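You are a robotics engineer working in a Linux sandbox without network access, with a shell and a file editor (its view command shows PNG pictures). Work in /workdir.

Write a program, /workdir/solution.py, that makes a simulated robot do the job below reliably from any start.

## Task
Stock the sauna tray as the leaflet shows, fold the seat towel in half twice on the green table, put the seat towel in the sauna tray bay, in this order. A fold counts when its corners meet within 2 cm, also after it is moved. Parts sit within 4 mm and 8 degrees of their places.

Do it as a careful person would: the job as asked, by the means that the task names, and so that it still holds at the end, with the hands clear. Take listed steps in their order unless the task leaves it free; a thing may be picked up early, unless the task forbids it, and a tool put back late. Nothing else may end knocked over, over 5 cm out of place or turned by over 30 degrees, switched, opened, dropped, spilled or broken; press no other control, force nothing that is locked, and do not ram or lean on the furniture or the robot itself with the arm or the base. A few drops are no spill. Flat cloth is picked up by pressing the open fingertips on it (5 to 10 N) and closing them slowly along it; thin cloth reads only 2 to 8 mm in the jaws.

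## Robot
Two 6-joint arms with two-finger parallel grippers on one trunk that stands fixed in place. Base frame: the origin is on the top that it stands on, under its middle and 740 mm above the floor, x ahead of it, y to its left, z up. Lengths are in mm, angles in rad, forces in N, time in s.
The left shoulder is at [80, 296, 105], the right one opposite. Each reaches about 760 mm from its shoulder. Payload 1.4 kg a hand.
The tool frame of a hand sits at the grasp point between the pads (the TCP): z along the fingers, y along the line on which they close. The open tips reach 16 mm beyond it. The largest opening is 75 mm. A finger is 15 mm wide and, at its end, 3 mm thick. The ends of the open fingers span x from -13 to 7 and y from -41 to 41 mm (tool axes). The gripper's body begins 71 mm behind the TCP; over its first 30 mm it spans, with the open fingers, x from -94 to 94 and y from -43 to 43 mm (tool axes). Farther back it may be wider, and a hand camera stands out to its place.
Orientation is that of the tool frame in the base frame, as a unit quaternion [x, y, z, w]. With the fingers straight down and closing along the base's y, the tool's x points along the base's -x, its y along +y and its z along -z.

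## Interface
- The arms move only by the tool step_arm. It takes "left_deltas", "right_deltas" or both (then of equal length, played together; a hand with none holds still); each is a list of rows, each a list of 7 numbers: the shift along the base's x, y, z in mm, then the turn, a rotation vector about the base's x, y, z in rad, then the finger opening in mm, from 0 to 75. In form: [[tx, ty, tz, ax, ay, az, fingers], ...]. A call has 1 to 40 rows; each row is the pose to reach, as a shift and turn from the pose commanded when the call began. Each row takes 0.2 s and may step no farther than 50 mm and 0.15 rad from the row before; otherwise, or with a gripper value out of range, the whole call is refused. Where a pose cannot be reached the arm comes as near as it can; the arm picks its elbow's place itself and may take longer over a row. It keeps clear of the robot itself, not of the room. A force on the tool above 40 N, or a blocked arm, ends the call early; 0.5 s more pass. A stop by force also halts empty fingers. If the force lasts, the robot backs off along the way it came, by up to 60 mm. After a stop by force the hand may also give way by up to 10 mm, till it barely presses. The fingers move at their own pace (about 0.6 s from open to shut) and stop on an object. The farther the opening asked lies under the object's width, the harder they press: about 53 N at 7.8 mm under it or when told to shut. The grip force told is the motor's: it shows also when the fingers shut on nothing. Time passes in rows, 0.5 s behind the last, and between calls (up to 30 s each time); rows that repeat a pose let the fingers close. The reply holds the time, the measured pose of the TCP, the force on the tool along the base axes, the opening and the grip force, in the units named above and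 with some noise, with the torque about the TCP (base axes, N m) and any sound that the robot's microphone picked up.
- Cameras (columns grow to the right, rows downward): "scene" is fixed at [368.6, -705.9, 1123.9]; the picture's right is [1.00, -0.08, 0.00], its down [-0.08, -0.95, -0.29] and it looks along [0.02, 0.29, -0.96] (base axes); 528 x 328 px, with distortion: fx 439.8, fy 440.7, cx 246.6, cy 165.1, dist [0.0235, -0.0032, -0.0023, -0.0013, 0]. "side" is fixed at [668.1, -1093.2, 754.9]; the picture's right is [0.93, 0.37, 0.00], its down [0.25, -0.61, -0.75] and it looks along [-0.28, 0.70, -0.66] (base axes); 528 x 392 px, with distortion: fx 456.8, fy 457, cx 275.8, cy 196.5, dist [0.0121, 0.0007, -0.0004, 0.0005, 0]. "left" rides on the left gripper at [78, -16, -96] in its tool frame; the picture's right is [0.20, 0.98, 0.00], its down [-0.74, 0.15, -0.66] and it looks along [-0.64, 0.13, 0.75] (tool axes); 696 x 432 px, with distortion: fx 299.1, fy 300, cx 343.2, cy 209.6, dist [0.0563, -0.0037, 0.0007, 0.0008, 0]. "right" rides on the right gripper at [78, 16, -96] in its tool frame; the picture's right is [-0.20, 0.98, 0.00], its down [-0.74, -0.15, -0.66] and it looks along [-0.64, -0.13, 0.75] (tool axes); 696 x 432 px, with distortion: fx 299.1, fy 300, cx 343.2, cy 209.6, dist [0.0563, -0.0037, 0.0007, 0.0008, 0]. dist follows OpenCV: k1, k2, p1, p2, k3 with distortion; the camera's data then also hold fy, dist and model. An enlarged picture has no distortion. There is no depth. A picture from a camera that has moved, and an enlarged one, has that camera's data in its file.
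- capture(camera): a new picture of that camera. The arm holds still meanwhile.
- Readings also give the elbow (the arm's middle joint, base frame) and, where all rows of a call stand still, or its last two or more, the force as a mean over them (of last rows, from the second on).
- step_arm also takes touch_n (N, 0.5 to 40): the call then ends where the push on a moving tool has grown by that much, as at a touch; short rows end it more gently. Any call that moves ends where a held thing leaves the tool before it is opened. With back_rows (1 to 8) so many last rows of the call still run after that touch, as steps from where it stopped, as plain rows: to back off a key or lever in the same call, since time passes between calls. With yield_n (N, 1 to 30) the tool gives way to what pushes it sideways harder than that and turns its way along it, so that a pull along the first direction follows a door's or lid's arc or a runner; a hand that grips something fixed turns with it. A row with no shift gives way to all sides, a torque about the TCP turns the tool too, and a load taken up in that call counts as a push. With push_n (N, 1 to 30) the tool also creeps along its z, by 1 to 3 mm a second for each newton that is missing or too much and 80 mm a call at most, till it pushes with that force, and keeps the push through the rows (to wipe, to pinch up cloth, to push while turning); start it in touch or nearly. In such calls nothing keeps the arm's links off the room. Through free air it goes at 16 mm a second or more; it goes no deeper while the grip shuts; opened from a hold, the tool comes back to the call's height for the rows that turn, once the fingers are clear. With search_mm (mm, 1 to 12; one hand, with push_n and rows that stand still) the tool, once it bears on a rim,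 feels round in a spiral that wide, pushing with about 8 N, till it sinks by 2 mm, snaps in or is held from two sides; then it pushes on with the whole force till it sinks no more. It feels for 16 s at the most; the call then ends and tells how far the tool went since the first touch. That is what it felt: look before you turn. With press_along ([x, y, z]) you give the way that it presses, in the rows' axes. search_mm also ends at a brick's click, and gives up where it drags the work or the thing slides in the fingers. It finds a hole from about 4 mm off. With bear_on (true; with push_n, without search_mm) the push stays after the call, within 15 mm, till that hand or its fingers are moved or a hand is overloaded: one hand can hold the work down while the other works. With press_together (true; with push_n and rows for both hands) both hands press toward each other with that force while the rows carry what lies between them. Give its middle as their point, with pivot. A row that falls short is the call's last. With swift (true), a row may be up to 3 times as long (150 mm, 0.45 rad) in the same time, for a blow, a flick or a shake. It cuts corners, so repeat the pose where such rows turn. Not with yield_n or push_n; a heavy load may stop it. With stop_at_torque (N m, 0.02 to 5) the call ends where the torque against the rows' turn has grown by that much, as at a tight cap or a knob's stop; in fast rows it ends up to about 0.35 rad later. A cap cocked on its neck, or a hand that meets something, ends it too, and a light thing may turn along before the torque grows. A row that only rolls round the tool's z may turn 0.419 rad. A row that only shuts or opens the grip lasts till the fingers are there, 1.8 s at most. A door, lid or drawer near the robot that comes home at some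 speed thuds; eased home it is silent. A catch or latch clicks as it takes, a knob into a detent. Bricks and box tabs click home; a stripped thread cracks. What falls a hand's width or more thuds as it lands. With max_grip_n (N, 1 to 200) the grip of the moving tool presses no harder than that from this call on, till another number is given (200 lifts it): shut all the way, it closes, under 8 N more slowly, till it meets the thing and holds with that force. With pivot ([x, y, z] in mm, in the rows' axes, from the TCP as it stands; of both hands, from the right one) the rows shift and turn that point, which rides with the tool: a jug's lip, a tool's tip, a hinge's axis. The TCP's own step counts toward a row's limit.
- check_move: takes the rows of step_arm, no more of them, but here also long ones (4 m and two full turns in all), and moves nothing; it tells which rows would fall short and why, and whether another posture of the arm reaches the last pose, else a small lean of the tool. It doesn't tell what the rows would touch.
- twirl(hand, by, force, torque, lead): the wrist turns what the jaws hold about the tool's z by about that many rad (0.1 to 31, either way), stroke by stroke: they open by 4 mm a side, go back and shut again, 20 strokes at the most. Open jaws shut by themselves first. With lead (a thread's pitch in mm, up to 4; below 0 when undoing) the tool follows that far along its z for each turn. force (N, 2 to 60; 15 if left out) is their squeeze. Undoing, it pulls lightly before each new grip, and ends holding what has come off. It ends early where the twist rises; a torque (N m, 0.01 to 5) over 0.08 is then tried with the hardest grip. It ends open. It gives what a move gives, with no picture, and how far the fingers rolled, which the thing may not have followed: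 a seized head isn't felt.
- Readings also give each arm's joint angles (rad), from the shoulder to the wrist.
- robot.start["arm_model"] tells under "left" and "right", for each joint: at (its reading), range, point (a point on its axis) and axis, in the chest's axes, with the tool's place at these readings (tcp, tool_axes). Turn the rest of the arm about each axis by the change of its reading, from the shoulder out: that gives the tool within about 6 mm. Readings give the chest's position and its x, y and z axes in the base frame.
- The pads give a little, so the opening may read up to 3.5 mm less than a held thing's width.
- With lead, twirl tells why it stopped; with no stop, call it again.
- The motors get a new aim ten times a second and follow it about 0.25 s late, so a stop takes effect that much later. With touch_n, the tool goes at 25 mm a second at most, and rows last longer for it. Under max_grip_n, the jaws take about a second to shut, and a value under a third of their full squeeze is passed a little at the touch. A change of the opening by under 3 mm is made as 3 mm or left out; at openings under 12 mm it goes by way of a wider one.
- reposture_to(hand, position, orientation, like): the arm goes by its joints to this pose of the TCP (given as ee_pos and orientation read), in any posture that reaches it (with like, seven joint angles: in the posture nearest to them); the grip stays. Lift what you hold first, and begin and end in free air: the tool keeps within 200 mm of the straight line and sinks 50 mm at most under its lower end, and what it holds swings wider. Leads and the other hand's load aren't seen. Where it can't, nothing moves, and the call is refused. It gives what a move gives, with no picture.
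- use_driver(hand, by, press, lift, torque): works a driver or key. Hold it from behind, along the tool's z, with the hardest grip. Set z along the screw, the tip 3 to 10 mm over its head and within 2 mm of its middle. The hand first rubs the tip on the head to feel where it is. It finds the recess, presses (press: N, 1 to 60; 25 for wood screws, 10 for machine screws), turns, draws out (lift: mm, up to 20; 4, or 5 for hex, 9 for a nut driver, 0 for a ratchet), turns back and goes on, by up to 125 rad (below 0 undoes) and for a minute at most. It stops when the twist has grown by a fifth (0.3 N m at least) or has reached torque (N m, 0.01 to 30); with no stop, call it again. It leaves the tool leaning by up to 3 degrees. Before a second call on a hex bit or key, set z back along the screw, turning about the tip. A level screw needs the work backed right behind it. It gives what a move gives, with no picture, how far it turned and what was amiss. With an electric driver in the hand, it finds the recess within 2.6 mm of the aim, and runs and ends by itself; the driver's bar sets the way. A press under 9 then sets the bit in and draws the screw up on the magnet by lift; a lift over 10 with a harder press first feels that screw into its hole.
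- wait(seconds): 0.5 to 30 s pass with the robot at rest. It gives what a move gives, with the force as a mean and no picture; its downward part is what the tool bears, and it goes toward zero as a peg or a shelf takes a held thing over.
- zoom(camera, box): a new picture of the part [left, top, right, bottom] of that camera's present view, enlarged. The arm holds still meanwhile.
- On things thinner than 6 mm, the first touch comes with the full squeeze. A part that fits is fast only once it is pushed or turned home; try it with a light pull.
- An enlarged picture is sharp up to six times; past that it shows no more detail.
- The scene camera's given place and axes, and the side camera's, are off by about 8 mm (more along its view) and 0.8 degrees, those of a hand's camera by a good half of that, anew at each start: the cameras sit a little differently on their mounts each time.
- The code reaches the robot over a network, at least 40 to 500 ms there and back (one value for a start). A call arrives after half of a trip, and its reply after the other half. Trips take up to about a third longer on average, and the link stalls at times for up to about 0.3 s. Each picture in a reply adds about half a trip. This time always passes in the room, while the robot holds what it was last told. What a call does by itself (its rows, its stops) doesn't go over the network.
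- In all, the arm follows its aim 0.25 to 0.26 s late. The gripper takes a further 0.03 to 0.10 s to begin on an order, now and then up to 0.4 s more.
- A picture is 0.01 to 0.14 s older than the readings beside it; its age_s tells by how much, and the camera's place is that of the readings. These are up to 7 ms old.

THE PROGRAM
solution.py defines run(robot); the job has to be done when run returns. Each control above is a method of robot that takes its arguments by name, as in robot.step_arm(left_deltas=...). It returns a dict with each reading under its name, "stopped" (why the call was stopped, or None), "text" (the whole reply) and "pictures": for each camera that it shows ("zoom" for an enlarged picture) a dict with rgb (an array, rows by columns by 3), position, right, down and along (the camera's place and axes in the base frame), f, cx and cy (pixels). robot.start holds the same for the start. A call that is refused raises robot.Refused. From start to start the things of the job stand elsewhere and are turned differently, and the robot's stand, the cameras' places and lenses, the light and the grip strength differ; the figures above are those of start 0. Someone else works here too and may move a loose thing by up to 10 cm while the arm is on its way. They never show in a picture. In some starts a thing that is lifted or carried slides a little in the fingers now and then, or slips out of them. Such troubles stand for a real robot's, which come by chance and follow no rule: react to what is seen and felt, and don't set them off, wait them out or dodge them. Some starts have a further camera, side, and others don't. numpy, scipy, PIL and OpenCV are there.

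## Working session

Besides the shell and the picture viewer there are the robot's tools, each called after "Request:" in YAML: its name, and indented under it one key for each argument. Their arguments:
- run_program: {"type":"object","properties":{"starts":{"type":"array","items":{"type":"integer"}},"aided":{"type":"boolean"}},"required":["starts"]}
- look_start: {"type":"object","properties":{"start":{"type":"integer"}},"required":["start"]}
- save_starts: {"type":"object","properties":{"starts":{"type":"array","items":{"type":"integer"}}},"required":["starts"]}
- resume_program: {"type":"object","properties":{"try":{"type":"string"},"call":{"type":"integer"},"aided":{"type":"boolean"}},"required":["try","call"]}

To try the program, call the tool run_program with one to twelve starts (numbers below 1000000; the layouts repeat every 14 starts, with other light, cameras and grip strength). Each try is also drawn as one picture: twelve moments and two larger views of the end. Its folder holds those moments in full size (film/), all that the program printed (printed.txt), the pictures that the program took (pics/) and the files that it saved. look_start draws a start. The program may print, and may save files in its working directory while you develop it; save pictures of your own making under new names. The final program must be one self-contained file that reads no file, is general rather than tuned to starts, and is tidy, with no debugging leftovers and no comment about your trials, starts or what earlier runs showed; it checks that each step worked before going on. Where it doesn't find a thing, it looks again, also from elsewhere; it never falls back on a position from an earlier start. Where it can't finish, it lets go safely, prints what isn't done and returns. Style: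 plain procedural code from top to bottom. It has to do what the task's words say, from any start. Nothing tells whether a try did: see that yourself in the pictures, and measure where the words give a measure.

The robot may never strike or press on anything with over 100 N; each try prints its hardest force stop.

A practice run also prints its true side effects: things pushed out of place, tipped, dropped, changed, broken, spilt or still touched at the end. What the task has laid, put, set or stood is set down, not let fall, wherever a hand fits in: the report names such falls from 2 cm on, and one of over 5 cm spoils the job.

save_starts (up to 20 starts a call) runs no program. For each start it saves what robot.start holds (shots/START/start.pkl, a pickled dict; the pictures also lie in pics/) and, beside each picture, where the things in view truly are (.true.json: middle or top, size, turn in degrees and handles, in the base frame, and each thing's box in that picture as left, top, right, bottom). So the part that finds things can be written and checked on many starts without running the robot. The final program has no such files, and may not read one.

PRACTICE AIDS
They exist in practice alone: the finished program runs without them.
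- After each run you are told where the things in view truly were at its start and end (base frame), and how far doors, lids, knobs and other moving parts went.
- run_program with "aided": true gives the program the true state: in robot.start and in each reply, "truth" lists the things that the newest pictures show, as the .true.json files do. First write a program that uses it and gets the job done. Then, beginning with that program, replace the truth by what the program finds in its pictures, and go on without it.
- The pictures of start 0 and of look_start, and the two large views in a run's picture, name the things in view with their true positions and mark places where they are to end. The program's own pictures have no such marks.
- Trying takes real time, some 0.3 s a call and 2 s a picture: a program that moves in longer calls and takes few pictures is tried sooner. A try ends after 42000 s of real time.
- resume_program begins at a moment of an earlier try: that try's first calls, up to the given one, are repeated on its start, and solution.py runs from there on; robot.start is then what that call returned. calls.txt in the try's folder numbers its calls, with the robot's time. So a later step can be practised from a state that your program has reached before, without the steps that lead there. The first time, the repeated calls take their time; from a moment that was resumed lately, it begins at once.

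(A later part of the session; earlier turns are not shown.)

```bash
cd /workdir && pkill -f "free -m" ; wc -l dev/src/*.py && cat dev/src/90_cloth.py
```

```text
   127 dev/src/10_geometry.py
    28 dev/src/15_body.py
   138 dev/src/20_things.py
   231 dev/src/30_vision.py
   155 dev/src/40_arms.py
   168 dev/src/50_planning.py
   366 dev/src/60_survey.py
   178 dev/src/70_grasps.py
   357 dev/src/80_stocking.py
   293 dev/src/90_cloth.py
   183 dev/src/92_spreading.py
   134 dev/src/95_folding.py
    52 dev/src/99_run.py
  2410 total


# ---------------------------------------------------------------- seeing the towel

TOWEL_SIDES, TOWEL_THICKNESS = np.array([335.0, 390.0]), 5.0


def towel_outline(job, views, layers=1):
    """The outline that all the views allow the towel, anticlockwise: rows 2 mm apart of x, y, z and if it is a true edge."""
    origin, size, maps = np.array([-150, -750]), (950, 1150), []
    for view in views:
        mask, blind = towel_mask(job, view)
        masks = 255 * np.dstack([mask | blind, blind, cv2.dilate(blind, np.ones((9, 9)), borderValue=1)])
        for height in (0.3, layers + 0.3):
            plane = view.lens @ (inv(view.pose) @ shift(*origin, height * TOWEL_THICKNESS))[:3, [0, 1, 3]]
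            maps.append(cv2.warpPerspective(masks, plane, size, flags=cv2.WARP_INVERSE_MAP | cv2.INTER_LINEAR, borderValue=(255,) * 3) > 127)
    possible, blind, doubtful = np.moveaxis(np.all(maps, 0), 2, 0)
    outlines = cv2.findContours(np.uint8(patches(possible & ~blind, 3) > 0), cv2.RETR_EXTERNAL, cv2.CHAIN_APPROX_NONE)[0]
    cells = max(outlines, key=cv2.contourArea, default=np.zeros((0, 1, 2)))[::-1, 0]
    if len(cells) < 80:
        raise Trouble("the towel is not to be seen")
    rows = np.c_[cv2.blur(np.float32(cells), (1, 3)) + origin, np.full(len(cells), layers * TOWEL_THICKNESS), ~doubtful[cells[:, 1], cells[:, 0]]]
    along = np.r_[0, np.cumsum(norm(np.diff(rows[:, :2], axis=0), axis=1))]
    return np.stack([np.interp(np.arange(0, along[-1], 2), along, column) for column in rows.T], 1)


def corner_at(edge, index):
    """The corner near a point of the outline: its place, its two edges' directions, and how far each runs straight."""
    lines, runs = [], []
    for way in (-1, 1):
        rows = edge[(index + way * np.arange(6, 110)) % len(edge)]
        dx, dy, x, y = cv2.fitLine(np.float32(rows[:20, :2]), cv2.DIST_HUBER, 0, 0.01, 0.01)[:, 0]
        start, direction = np.array([x, y, rows[0, 2]]), np.array([dx, dy, 0]) * np.sign((rows[19] - rows[0])[:2] @ [dx, dy])
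        off = norm(np.cross(rows[:, :3] - start, direction), axis=1)
        lines.append((start, direction))
        runs.append(12 + 2 * np.cumprod((off < 3 + 0.2 * np.arange(len(rows))) & (rows[:, 3] > 0.5)).sum())
    (a, along_a), (b, along_b) = lines
    point = a + along_a * np.linalg.lstsq(np.c_[along_a, -along_b], b - a, rcond=None)[0][0]
    inward = unit(np.cross([0, 0, 1], edge[(index + 14) % len(edge), :3] - edge[index - 14, :3]))
    square = abs(along_a @ along_b) < 0.35 and norm(point - edge[index, :3]) < 12 and min(runs) > 35
    return SimpleNamespace(point=point if square else edge[index, :3], index=index, square=square, runs=np.array(runs),
                           layers=round(point[2] / TOWEL_THICKNESS), edges=np.array([along_a, along_b]),
                           inward=unit(along_a + along_b) if square else inward,
                           merit=square - 2 * abs(along_a @ along_b) + min(*runs, 80) / 80)


def farthest(edge, direction):
    """The corner that sticks out most in a direction."""
    return corner_at(edge, np.where(edge[:, 3] > 0.5, edge[:, :3] @ direction, -np.inf).argmax())


def tips_of(edge):
    """The corners of the outline, the most like a corner of the towel's own first."""
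    back, ahead = unit(edge[:, :3] - np.roll(edge, 12, 0)[:, :3]), unit(np.roll(edge, -12, 0)[:, :3] - edge[:, :3])
    bend = np.arctan2(np.cross(back, ahead)[:, 2], (back * ahead).sum(1)) * (edge[:, 3] > 0.5)
    peaks = np.flatnonzero((bend > 0.7) & (bend == np.max([np.roll(bend, k) for k in range(-15, 16)], 0)))
    return sorted((corner_at(edge, index) for index in peaks), key=lambda tip: -tip.merit)


# ---------------------------------------------------------------- handling cloth

TIP_LENGTH = 16.0
PRESS = {"push_n": 7, "press_along": [0, 0, -1]}
YAW_PLAY = np.array([0, 0.15, -0.15, 0.3, -0.3])
# The least opening that the shut fingers read with so many sheets of the towel between them.
LEAST_GAP = {1: 1.0, 2: 3.0, 4: 8.3}


def within_reach(job, hand, poses, leans=np.arange(0, 1.8, 0.02)):
    """Joint readings for the poses, each tipped outward as far as it takes to reach it."""
    places = poses[..., None, :3, 3]
    outward = shift(*np.moveaxis(places, -1, 0)) @ turn(2, heading(places - arm_foot(hand)))
    q = joints_for(job, hand, outward @ turn(1, -leans) @ inv(outward) @ poses[..., None, :, :])
    first = np.minimum(joint_room(q, 4), 0.08).argmax(-1)
    return np.take_along_axis(q, first[..., None, None], -2)[..., 0, :]


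def both_hands(stops):
    """Stops that are given for the left hand, with their mirror image for the right."""
    return {hand: np.array(stops, float) * [1, -side, 1, -side, 1] for hand, side in SIDE.items()}


def overlook(job, hand, points):
    """Take a hand's camera to where it sees as many of the points as it can, from as steeply above as it can."""
    near = np.clip(0.7 * norm(np.ptp(points, axis=0)), 220, 380)
    postures = viewpoints(job, hand, points.mean(0), near, near + 240, points)
    score = outlook(true_links(job, hand, postures)[3] @ mount(job, hand), points) - 0.03 * abs(postures - joints_now(job, hand)).sum(1)
    travel(job, hand, postures[(score + job.rng.uniform(0, 0.05, len(score))).argmax()], 14)


def roomiest(job, xs, ys, yaws, stops):
    """Of these frames on the table, one near the middle in which the hands have room at their stops: x, y, z, heading, tilt."""
    places, room = grid(xs, ys, yaws), 15
    frames = shift(places[:, 0], places[:, 1], 0) @ turn(2, places[:, 2])
    for hand in SIDE:
        for *point, yaw, tilt in stops[hand]:
            q = joints_for(job, hand, frames @ tool_at(point, yaw, tilt))
            room = np.minimum(room, own_clearance(job, hand, q, 30, solids_but(job))[0])
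    return frames[(room - abs(places - places.mean(0)) @ [0.1, 0.1, 30]).argmax()]


def press_down(job, hand, pose, opening):
    """Bring the open fingers down to about this pose, till they press on what lies there."""
    follow(job, {hand: straight(job, hand, shift(0, 0, 32) @ pose, shift(0, 0, 14) @ pose)}, 10, {hand: opening})
    settle(job, hand, shift(0, 0, 14) @ pose, 1.5, 2)
    for rows in (8, 4, 4, 4):
        height = tool_now(job, hand)[2, 3]
        set_fingers(job, hand, [opening] * rows, **PRESS)
        if height - tool_now(job, hand)[2, 3] < 1.5:
            break


def feel_table(job, hand, places):
    """Touch the table at one of the places that the hand's camera shows to be bare, and correct the arm's height by that."""
    overlook(job, hand, places)
    view = look(job, hand)
    note_room(job, view)
    bare = sample(cv2.blur(np.float32(likeness(view, "table") > 0.6) * (1 - view.hidden), (41, 41)), project(view, places)[:, None])[:, 0]
    poses = tool_at(places + [0, 0, TIP_LENGTH], heading(places - arm_foot(hand)), 0)
    above = joints_for(job, hand, shift(0, 0, 45) @ poses)
    best = (300 * bare + np.minimum(clearance(job, hand, above, 14, solids_but(job)), 40) - 0.1 * norm(places - places.mean(0), axis=1)).argmax()
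    travel(job, hand, above[best])
    press_down(job, hand, poses[best], 14)
    job.arms[hand].errors[8] -= np.clip(tool_now(job, hand)[2, 3] - TIP_LENGTH, -9, 9)
    follow(job, {hand: straight(job, hand, shift(0, 0, 70) @ poses[best])})


def prepare_desk(job):
    """Look round the table in front of the robot, learn the left arm's errors, and choose where to work.

    The towel is spread on the desk, and folded on the bench; the x of both frames points away from the robot.
    """
    overlook(job, "right", places_round((300, 120), 150, 150))
    note_room(job, look(job, "right"))
    calibrate_left(job, np.array([330, -150, 0]))
    job.wall_foot = job.wall_foot[::4]
    feel_table(job, "left", places_round((200, 70), 120, 20))
    job.towel = None
    place_frames(job)


def place_frames(job):
    job.desk = roomiest(job, np.arange(130, 171, 10), np.arange(-160, -79, 10), [0.1, 0.2, 0.3],
                        {"left": [(70, 150, 16, -2.5, 0), (310, 170, 40, -1.05, 0.3)],
                         "right": [(70, -150, 16, -1.4, 0), (310, -170, 40, 1.05, 0.3)]})
    job.bench = roomiest(job, np.arange(107, 148, 10), np.arange(-115, -44, 10), np.arange(-0.54, -0.33, 0.05),
                         {"left": [(10, 10, 27, -0.93, 0), (24, 180, 16, -2.45, 0), (315, 185, 37, -0.69, 0.55)],
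                          "right": [(313, 22, 27, 0.17, 0), (24, 15, 16, 2.98, 0), (311, 10, 37, 0.16, 0.38)]})


def holds_cloth(job, hand, sheets=1):
    return LEAST_GAP[sheets] < gap(job, hand) < 35 and job.arms[hand].opening == 0


def glide(job, goals, step=22):
    """Move along straight lines through each hand's poses, if there is room."""
    paths, bodies = {}, {hand: np.vstack(body_now(job, hand))[None] for hand in SIDE}
    for hand, poses in goals.items():
        corners = [tool_now(job, hand), *poses]
        paths[hand] = within_reach(job, hand, np.vstack([blend(a, b, 8) for a, b in zip(corners, corners[1:])]))
        room, bodies[hand] = own_clearance(job, hand, paths[hand], gap(job, hand), solids_but(job))
        room = np.minimum(room, (bodies[hand][..., 2] - bodies[hand][..., 3]).min(-1))
        if room.min() < min(room[0], 0) - 3:
            raise Trouble(f"no room for the {hand} arm to move the towel")
    between = apart(bodies["left"], bodies["right"])
    if between.min() < min(ARM_GAP, between[0]) - 2:
        raise Trouble("the arms would meet")
    follow(job, paths, step)


def draw(job, goals, step=22):
    """Glide with the cloth in the fingers."""
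    glide(job, goals, step)
    if not all(holds_cloth(job, hand, job.arms[hand].sheets) for hand in goals):
        raise Trouble("the towel slipped out of the fingers")


def sweep(job, ways, step=22):
    """Take the cloth through each hand's stops: x, y, z, heading and tilt in the desk's frame."""
    draw(job, {hand: job.desk @ tool_at(stops[:, :3], *stops[:, 3:].T) for hand, stops in ways.items()}, step)


def plan_pinches(job, hand, tip, yaws, depth, further=0):
    """Ways to pinch the cloth so deep inside a tip of its outline, the best first; the first headings are liked best.

    The inner fingertip pins the cloth. The outer one runs along the table and scoops the edge up against it,
    for which the hand leans more as the fingers close. The pin may lie further along the closing line.
    """
    pressed = 2.7 * tip.layers
    openings = np.r_[np.linspace(min(depth + further + 20, 75), 13 + tip.layers, 7 + 2 * tip.layers), 2.5 * tip.layers][:, None]
    sway = np.minimum(pressed / openings, 0.16 * tip.layers)
    rank, tilt = grid(np.arange(len(yaws)), np.arange(0, 0.81, 0.1)).T
    pins = tool_at((tip.point + depth * tip.inward) * [1, 1, 0], np.take(yaws, rank.astype(int)), tilt)
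    side = np.sign(pins[:, :3, 1] @ tip.inward)
    poses = shift(0, 0, pressed + 7 * np.sin(tilt)) @ pins @ shift(0, side * further, 0) @ turn(0, -side * sway)
    poses = poses @ shift(0, -side * openings / 2, -TIP_LENGTH)
    q = joints_for(job, hand, shift(0, 0, [[8], [45], [8]]) @ poses[[0, 0, -1]])
    room = np.min([clearance(job, hand, postures, opening, solids_but(job))
                   for postures, opening in zip(q, [openings[0, 0], 75, openings[-1, 0]])], 0)
    score = np.where(room > 0, np.minimum(room, 6) - 8 * tilt - 0.7 * rank, -np.inf)
    if not np.isfinite(score.max()):
        raise Trouble(f"the {hand} hand has no room to pinch the towel")
    order = best_few(score, len(score))
    return [SimpleNamespace(hand=hand, tip=tip, yaw=yaws[int(rank[i])], poses=poses[:, i], openings=openings[:, 0], score=score[i])
            for i in order[np.sort(np.unique(rank[order], return_index=True)[1])]]


def across(direction):
    """Headings at which the fingers close about along a direction, the truest first."""
    return heading(direction) + grid([0, -0.35, 0.35, -0.7, 0.7], [-np.pi / 2, np.pi / 2]).sum(1)


def pinch(job, plan):
    """Press the open fingertips on the cloth and close them along it.

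    The plan gains the grip: the pose in which the shut fingers stand on the cloth as it lay.
    """
    hand, start = plan.hand, plan.poses[0]
    press_down(job, hand, start, plan.openings[0])
    plan.grip = shift(*(tool_now(job, hand) - start)[:2, 3], 0) @ plan.poses[-1]
    play(job, {hand: reachable(job, hand, plan.poses[:-1] @ inv(start) @ tool_now(job, hand))}, {hand: plan.openings[:-1]}, **PRESS)
    play(job, {hand: reachable(job, hand, plan.poses[[-1] * 3] @ inv(plan.poses[-2]) @ tool_now(job, hand))}, {hand: 0}, max_grip_n=200)
    if job.reading[hand + "_grasp_force"] < 32:
        for force in (40, 200):
            set_fingers(job, hand, [0], max_grip_n=force)


def let_down(job, inwards):
    """Open the fingers outward, clear of the lower layers, so that the corners fall flat; then lift the hands off."""
    openings, poses = np.linspace(14, 44, 4), {}
    for hand, inward in inwards.items():
        tool = tool_now(job, hand)
        way = -np.sign(inward @ tool[:3, 1]) * tool[:3, 1]
        poses[hand] = shift(*np.outer(way * [1, 1, -1] + [0, 0, 0.15], (openings - 4) / 2)) @ tool
    play(job, {hand: within_reach(job, hand, path) for hand, path in poses.items()}, dict.fromkeys(inwards, openings))
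    glide(job, {hand: [shift(0, 0, 20) @ path[-1] @ shift(0, 0, -50)] for hand, path in poses.items()}, 14)


def release(job, hand):
    """Lower any cloth in the fingers to the table, open them and lift them off."""
    tool = tool_now(job, hand)
    if holds_cloth(job, hand) and tool[2, 3] > 45:
        with suppress(Trouble):
            glide(job, {hand: [tool_at([*tool[:2, 3], 32 + ground(job, tool[:3, 3])], heading(tool[:3, 1]) - np.pi / 2, 0)]}, 14)
    if job.arms[hand].opening < 20:
        set_fingers(job, hand, [20, 30, 40])
    if tool_now(job, hand)[2, 3] < 80:
        follow(job, {hand: within_reach(job, hand, shift(0, 0, np.arange(0, 76, 15)) @ tool_now(job, hand))}, 15)


def towel_outlines(job, layers=1):
    """Outlines of the towel by the scene camera, then with one hand's camera added after the other, then by these alone."""
    for hand in SIDE:
        park(job, hand)
    views = [view_towel(job)]
    for hand in ("right", "left"):
        edge = towel_outline(job, views, layers)
        yield edge
        overlook(job, hand, edge[::20, :3] + 20 * unit(edge[::20, :3] - edge[:, :3].mean(0)))
        views.append(look(job, hand))
        note_room(job, views[-1])
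        park(job, hand)
    yield towel_outline(job, views, layers)
    yield towel_outline(job, views[1:], layers)


def closer_look(job, hand, tip, yaw):
    """Take a hand, from above, to where it could pinch a tip of the towel. Gives the tip as its camera sees it from there."""
    if not holds_cloth(job, OTHER[hand]):
        park(job, OTHER[hand])
    way = within_reach(job, hand, shift(0, 0, [45, 60, 75, 90, 105]) @ plan_pinches(job, hand, tip, yaw + YAW_PLAY, 33)[0].poses[0])
    way = way[:1 + np.cumprod(clearance(job, hand, way[1:], 75, solids_but(job)) > 2).sum()]
    travel(job, hand, way[-1], 75)
    follow(job, {hand: np.vstack([joints_now(job, hand), way[::-1]])})
    edge = towel_outline(job, [look(job, hand)], tip.layers)
    away = norm(edge[:, :3] - tip.point, axis=1)
    closer = corner_at(edge, np.where((edge[:, 3] > 0.5) & (away < 55), edge[:, :3] @ tip.inward + 0.25 * away, np.inf).argmin())
    if away[closer.index] > 45:
        raise Trouble("the towel is no longer where it was")
    return closer if closer.square or not tip.square or edge[away < 25, 3].all() else tip


def take_tip(job, hand, tip, yaw, sheets=1):
    """Pinch the towel by a tip of its outline, till so many sheets are felt in the fingers. Gives the plan that worked."""
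    for depth in np.array([26, 33, 40]) + 5 * tip.layers:
        tip = closer_look(job, hand, tip, yaw)
        plan = plan_pinches(job, hand, tip, yaw + YAW_PLAY, depth, 21 * (sheets > 1))[0]
        pinch(job, plan)
        if holds_cloth(job, hand, sheets):
            job.arms[hand].sheets = sheets
            return plan
        release(job, hand)
    raise Trouble("the fingers missed the towel")
```

```bash
cd /workdir && cat dev/src/95_folding.py dev/src/99_run.py
```

```text
# ---------------------------------------------------------------- folding the towel

MIRROR_X, MIRROR_Y = np.diag([-1.0, 1, 1, 1]), np.diag([1.0, -1, 1, 1])
PACKET = TOWEL_SIDES / 2
# Where two layers are pinched and turned over, the lower one falls this much short; the first fold leaves it longer.
SHORTFALL = 13.0
# The upper layers slip back this far on the way into the bay; the second fold lays them as far ahead.
SHEAR = 5.0


def take_edge(job, corners, yaws):
    """Pinch a corner with each hand in turn, at headings that are given in the edge's frame, and better the corners by the closer looks.

    Gives the edge's frame and the grips in it.
    """
    sheets = {"left": 1, "right": corners["right"].layers}
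    plans = {hand: take_tip(job, hand, corners[hand], heading(edge_frame(corners)[:3, 0]) + yaw, sheets[hand]) for hand, yaw in yaws.items()}
    corners.update({hand: plan.tip for hand, plan in plans.items()})
    frame = edge_frame(corners)
    return frame, widened({hand: inv(frame) @ plan.grip for hand, plan in plans.items()}, 4)


def widened(grips, more):
    return {hand: shift(0, -SIDE[hand] * more / 2, 0) @ grip for hand, grip in grips.items()}


def move_edge(job, grips, frames, step=22):
    draw(job, {hand: frames @ grip for hand, grip in grips.items()}, step)


def sight_corners(job, frame, end, corners, layers):
    """Better the corners at an end of the frame by what each hand's own camera sees."""
    for hand in SIDE:
        corner = corners_of(towel_outline(job, [look(job, hand)], layers), frame, end)[hand]
        if corner.square:
            corners[hand] = corner


def close_fold(job, grips, frame, end, rest):
    """Bring the edge in the fingers to the frame, which lies at the towel's near end (-1) or far end (1), and let go at a height."""
    move_edge(job, grips, frame @ shift([-30 * end, 0], 0, [rest + 30, rest + 13]), 10)
    move_edge(job, grips, frame @ shift([0], 0, [rest]), 5)
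    let_down(job, {hand: frame[:3, :3] @ [-end, SIDE[hand], 0] for hand in SIDE})


def turning(hand, grip, share, tilt):
    """The grip turned a share of the way to facing the other hand, and tipped by tilt or more, both about the fingertips."""
    tips, tilt = grip @ shift(0, 0, TIP_LENGTH), np.maximum(tilt + np.arcsin(grip[2, 0]), 0)
    yaw = share * (SIDE[hand] * np.pi / 2 - heading(-grip[:3, 0]))
    return shift(*tips[:3, 3]) @ turn(2, yaw) @ shift(*-tips[:3, 3]) @ tips @ turn(1, -tilt) @ shift(0, 0, -TIP_LENGTH)


def first_fold(job, corners):
    """Hang the towel by its short edge, lay its lower half across the bench, and bring the edge back over it."""
    picked, grips = take_edge(job, corners, {"left": -2.5, "right": -1.4})
    grips["left"] = turning("left", grips["left"], 0, 0.2)
    start, lower = job.bench @ shift(PACKET[0], 0, 0) @ turn(2, np.pi / 2), {}
    move_edge(job, grips, picked @ shift([20, 40, 30], 0, [90, 220, 400]))
    move_edge(job, grips, blend(picked @ shift(30, 0, 400), start @ shift(-110, -40, 400), 3)[1:], 16)
    move_edge(job, grips, start @ shift([-80, 40, 210], [-35, 0, 0], [360, 335, 190]), 16)
    sight_corners(job, start, -1, lower, 1)
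    move_edge(job, grips, start @ shift([60], 0, [80]), 16)
    sight_corners(job, start, -1, lower, 1)
    if len(lower) < 2 or abs(span(lower) - TOWEL_SIDES[0]) > 22:
        raise Trouble("the towel's lower corners do not lie flat")
    grips = widened(grips, np.clip(span(lower) - span(corners), -16, 6))
    close_fold(job, grips, edge_frame(lower) @ shift(SHORTFALL / 2, 0, 0) @ turn(2, -0.8 * SHORTFALL / span(lower)), -1, 3 * TOWEL_THICKNESS)


def second_fold(job, near, far):
    """Turn the near half of the strip over onto the far half; the hands turn with the corners, to their own mirror image."""
    yaws = {"right": 2.98, "left": -2.45}
    corner = closer_look(job, "right", far["right"], heading(edge_frame(far)[:3, 0]) + np.pi - yaws["right"])
    picked, grips = take_edge(job, near, yaws)
    end = shift(*corner.point[:2], 0) @ turn(2, heading(corner.point - near["right"].point)) @ shift(SHEAR, span(near) / 2 - SHORTFALL, 0)
    rising = {hand: shift([40, 95, 143], 0, [34, 89, 110]) @ turning(hand, grip, np.array([0.1, 0.6, 1]), np.array([0.25, 0.55, 0.6]))
              for hand, grip in grips.items()}
    draw(job, {hand: [*picked @ poses, end @ MIRROR_X @ poses[1] @ MIRROR_Y] for hand, poses in rising.items()}, 16)
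    grips = {hand: MIRROR_X @ turning(hand, grip, 0, 0.38) @ MIRROR_Y for hand, grip in grips.items()}
    grips["right"] = grips["right"] @ shift(0, 0, TIP_LENGTH) @ turn(0, -0.55) @ shift(0, 0, -TIP_LENGTH)
    move_edge(job, grips, end @ shift([-60], 0, [75]), 16)
    close_fold(job, grips, end, 1, 4.5 * TOWEL_THICKNESS)


def inspect_fold(job):
    """The near and far corners of the folded towel, if they make a rectangle of the right size."""
    for edge in towel_outlines(job, 2 * job.folds):
        near, far = corners_of(edge, job.bench, -1), corners_of(edge, job.bench, 1)
        sides = np.array([[norm(far[hand].point - near[hand].point) for hand in SIDE], [span(near), span(far)]])
        if abs(sides.T - TOWEL_SIDES / [job.folds, 2]).max() < 24:
            return near, far
    job.folds = 0
    raise Trouble("the fold is not even")


def fold_towel(job):
    """Make the folds that the towel still lacks. Gives the corner at which its own corners meet."""
    if job.folds == 0:
        first_fold(job, spread(job))
        job.folds = 1
    if job.folds == 1:
        second_fold(job, *inspect_fold(job))
        job.folds = 2
    return inspect_fold(job)[1]["right"]


def check_bay(job):
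    """See that the towel covers as much of the bay as it should when folded, and leaves the walls free."""
    view = look(job, "scene", around(TRAY, job.tray, 40))
    cloth = np.float32(view.colour[..., 1] - view.colour[..., 0] > -0.42)
    floor = grid(*np.outer(BAY_SIZE, np.linspace(-0.49, 0.49, 40)), [20]) + [*BAY_MIDDLE, 0]
    rim = edge_rectangle(*BAY_MIDDLE, TRAY_SIZE[2], *np.add(BAY_SIZE, 4), 5)[:, :3]
    covered = sample(cloth, project(view, apply(job.tray, floor))).mean()
    overhung = sample(cv2.erode(cloth, np.ones((7, 7))), project(view, apply(job.tray, rim[rim[:, 1] > -50]))).mean()
    if abs(covered - PACKET.prod() / np.prod(BAY_SIZE)) > 0.13 or overhung > 0.15:
        raise Trouble("the towel does not lie squarely in the bay")


def stow(job, corner):
    """Scoop up the corner where the folded towel's layers end, and draw it over the bay's wall to its opposite corner."""
    check_tray(job)
    plan = take_tip(job, "right", corner, heading(corner.inward) - 0.75 * np.pi, 4)
    picked = shift(*plan.tip.point[:2], 0) @ turn(2, heading(plan.tip.inward) - 0.75 * np.pi)
    place = job.tray @ shift(*BAY_MIDDLE + PACKET * [0.5, -0.5] - [14, 2], TRAY_FLOOR)
    grip = inv(picked) @ plan.grip
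    move_edge(job, {"right": grip}, picked @ shift([0], -10, 30), 8)
    grip = tool_at((grip @ shift(0, 0, TIP_LENGTH))[:3, 3] * [1, 1, 0], heading(-grip[:3, 0]), 0.3) @ shift(0, 0, -TIP_LENGTH)
    move_edge(job, {"right": grip}, np.array([picked @ shift(40, -40, 110), *place @ shift([-150, -50], [160, 48], [130, 70])]), 14)
    move_edge(job, {"right": grip}, place @ shift([0], 0, 4 * TOWEL_THICKNESS), 8)
    let_down(job, {"right": place[:3, 1]})
    park(job, "right")
    check_bay(job)


# ---------------------------------------------------------------- the job

def prepare(job):
    """Clear the scene camera's view, find everything, and learn the right arm's errors."""
    if tool_now(job, "right")[1, 3] > -450:
        rise(job, "right")
    follow(job, {"right": np.array([joints_now(job, "right"), PARKED["right"]])})
    survey(job)
    shift_world(job, calibrate(job) @ inv(job.tray))


def finish_towel(job):
    """Fold the towel and lay it in the bay, going on from however it lies."""
    free_hands(job)
    stow(job, fold_towel(job))


def persist(job, step, tries):
    """Do a step, and begin it again when it goes wrong."""
    for _ in range(tries - 1):
        try:
            return step(job)
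        except Trouble as trouble:
            print(f"Trying again: {trouble}.")
    step(job)


def give_up(job, trouble):
    """Put down what the hands hold, take them out of the way, and tell what is left to do."""
    with suppress(Trouble):
        if job.load:
            lower(job, "right", shift(0, 0, -load_pose(job)[2, 3] - 30) @ tool_now(job, "right"))
            let_go(job, job.load.width + PICK_PLAY)
        free_hands(job)
    undone = [f"the {name} is not stocked" for name in PARTS if name not in job.stocked]
    undone += ["the towel is not folded twice"] * (job.folds < 2) + ["the towel is not laid in the bay"]
    print(f"Stopped because {trouble}. Not done: {'; '.join(undone)}.")


def run(robot):
    job = begin(robot)
    try:
        persist(job, prepare, 3)
        for name in PARTS:
            stock(job, name)
        persist(job, prepare_desk, 3)
        persist(job, finish_towel, 10)
        print("The tray is stocked, and the folded towel lies in its bay.")
    except Trouble as trouble:
        give_up(job, trouble)
```

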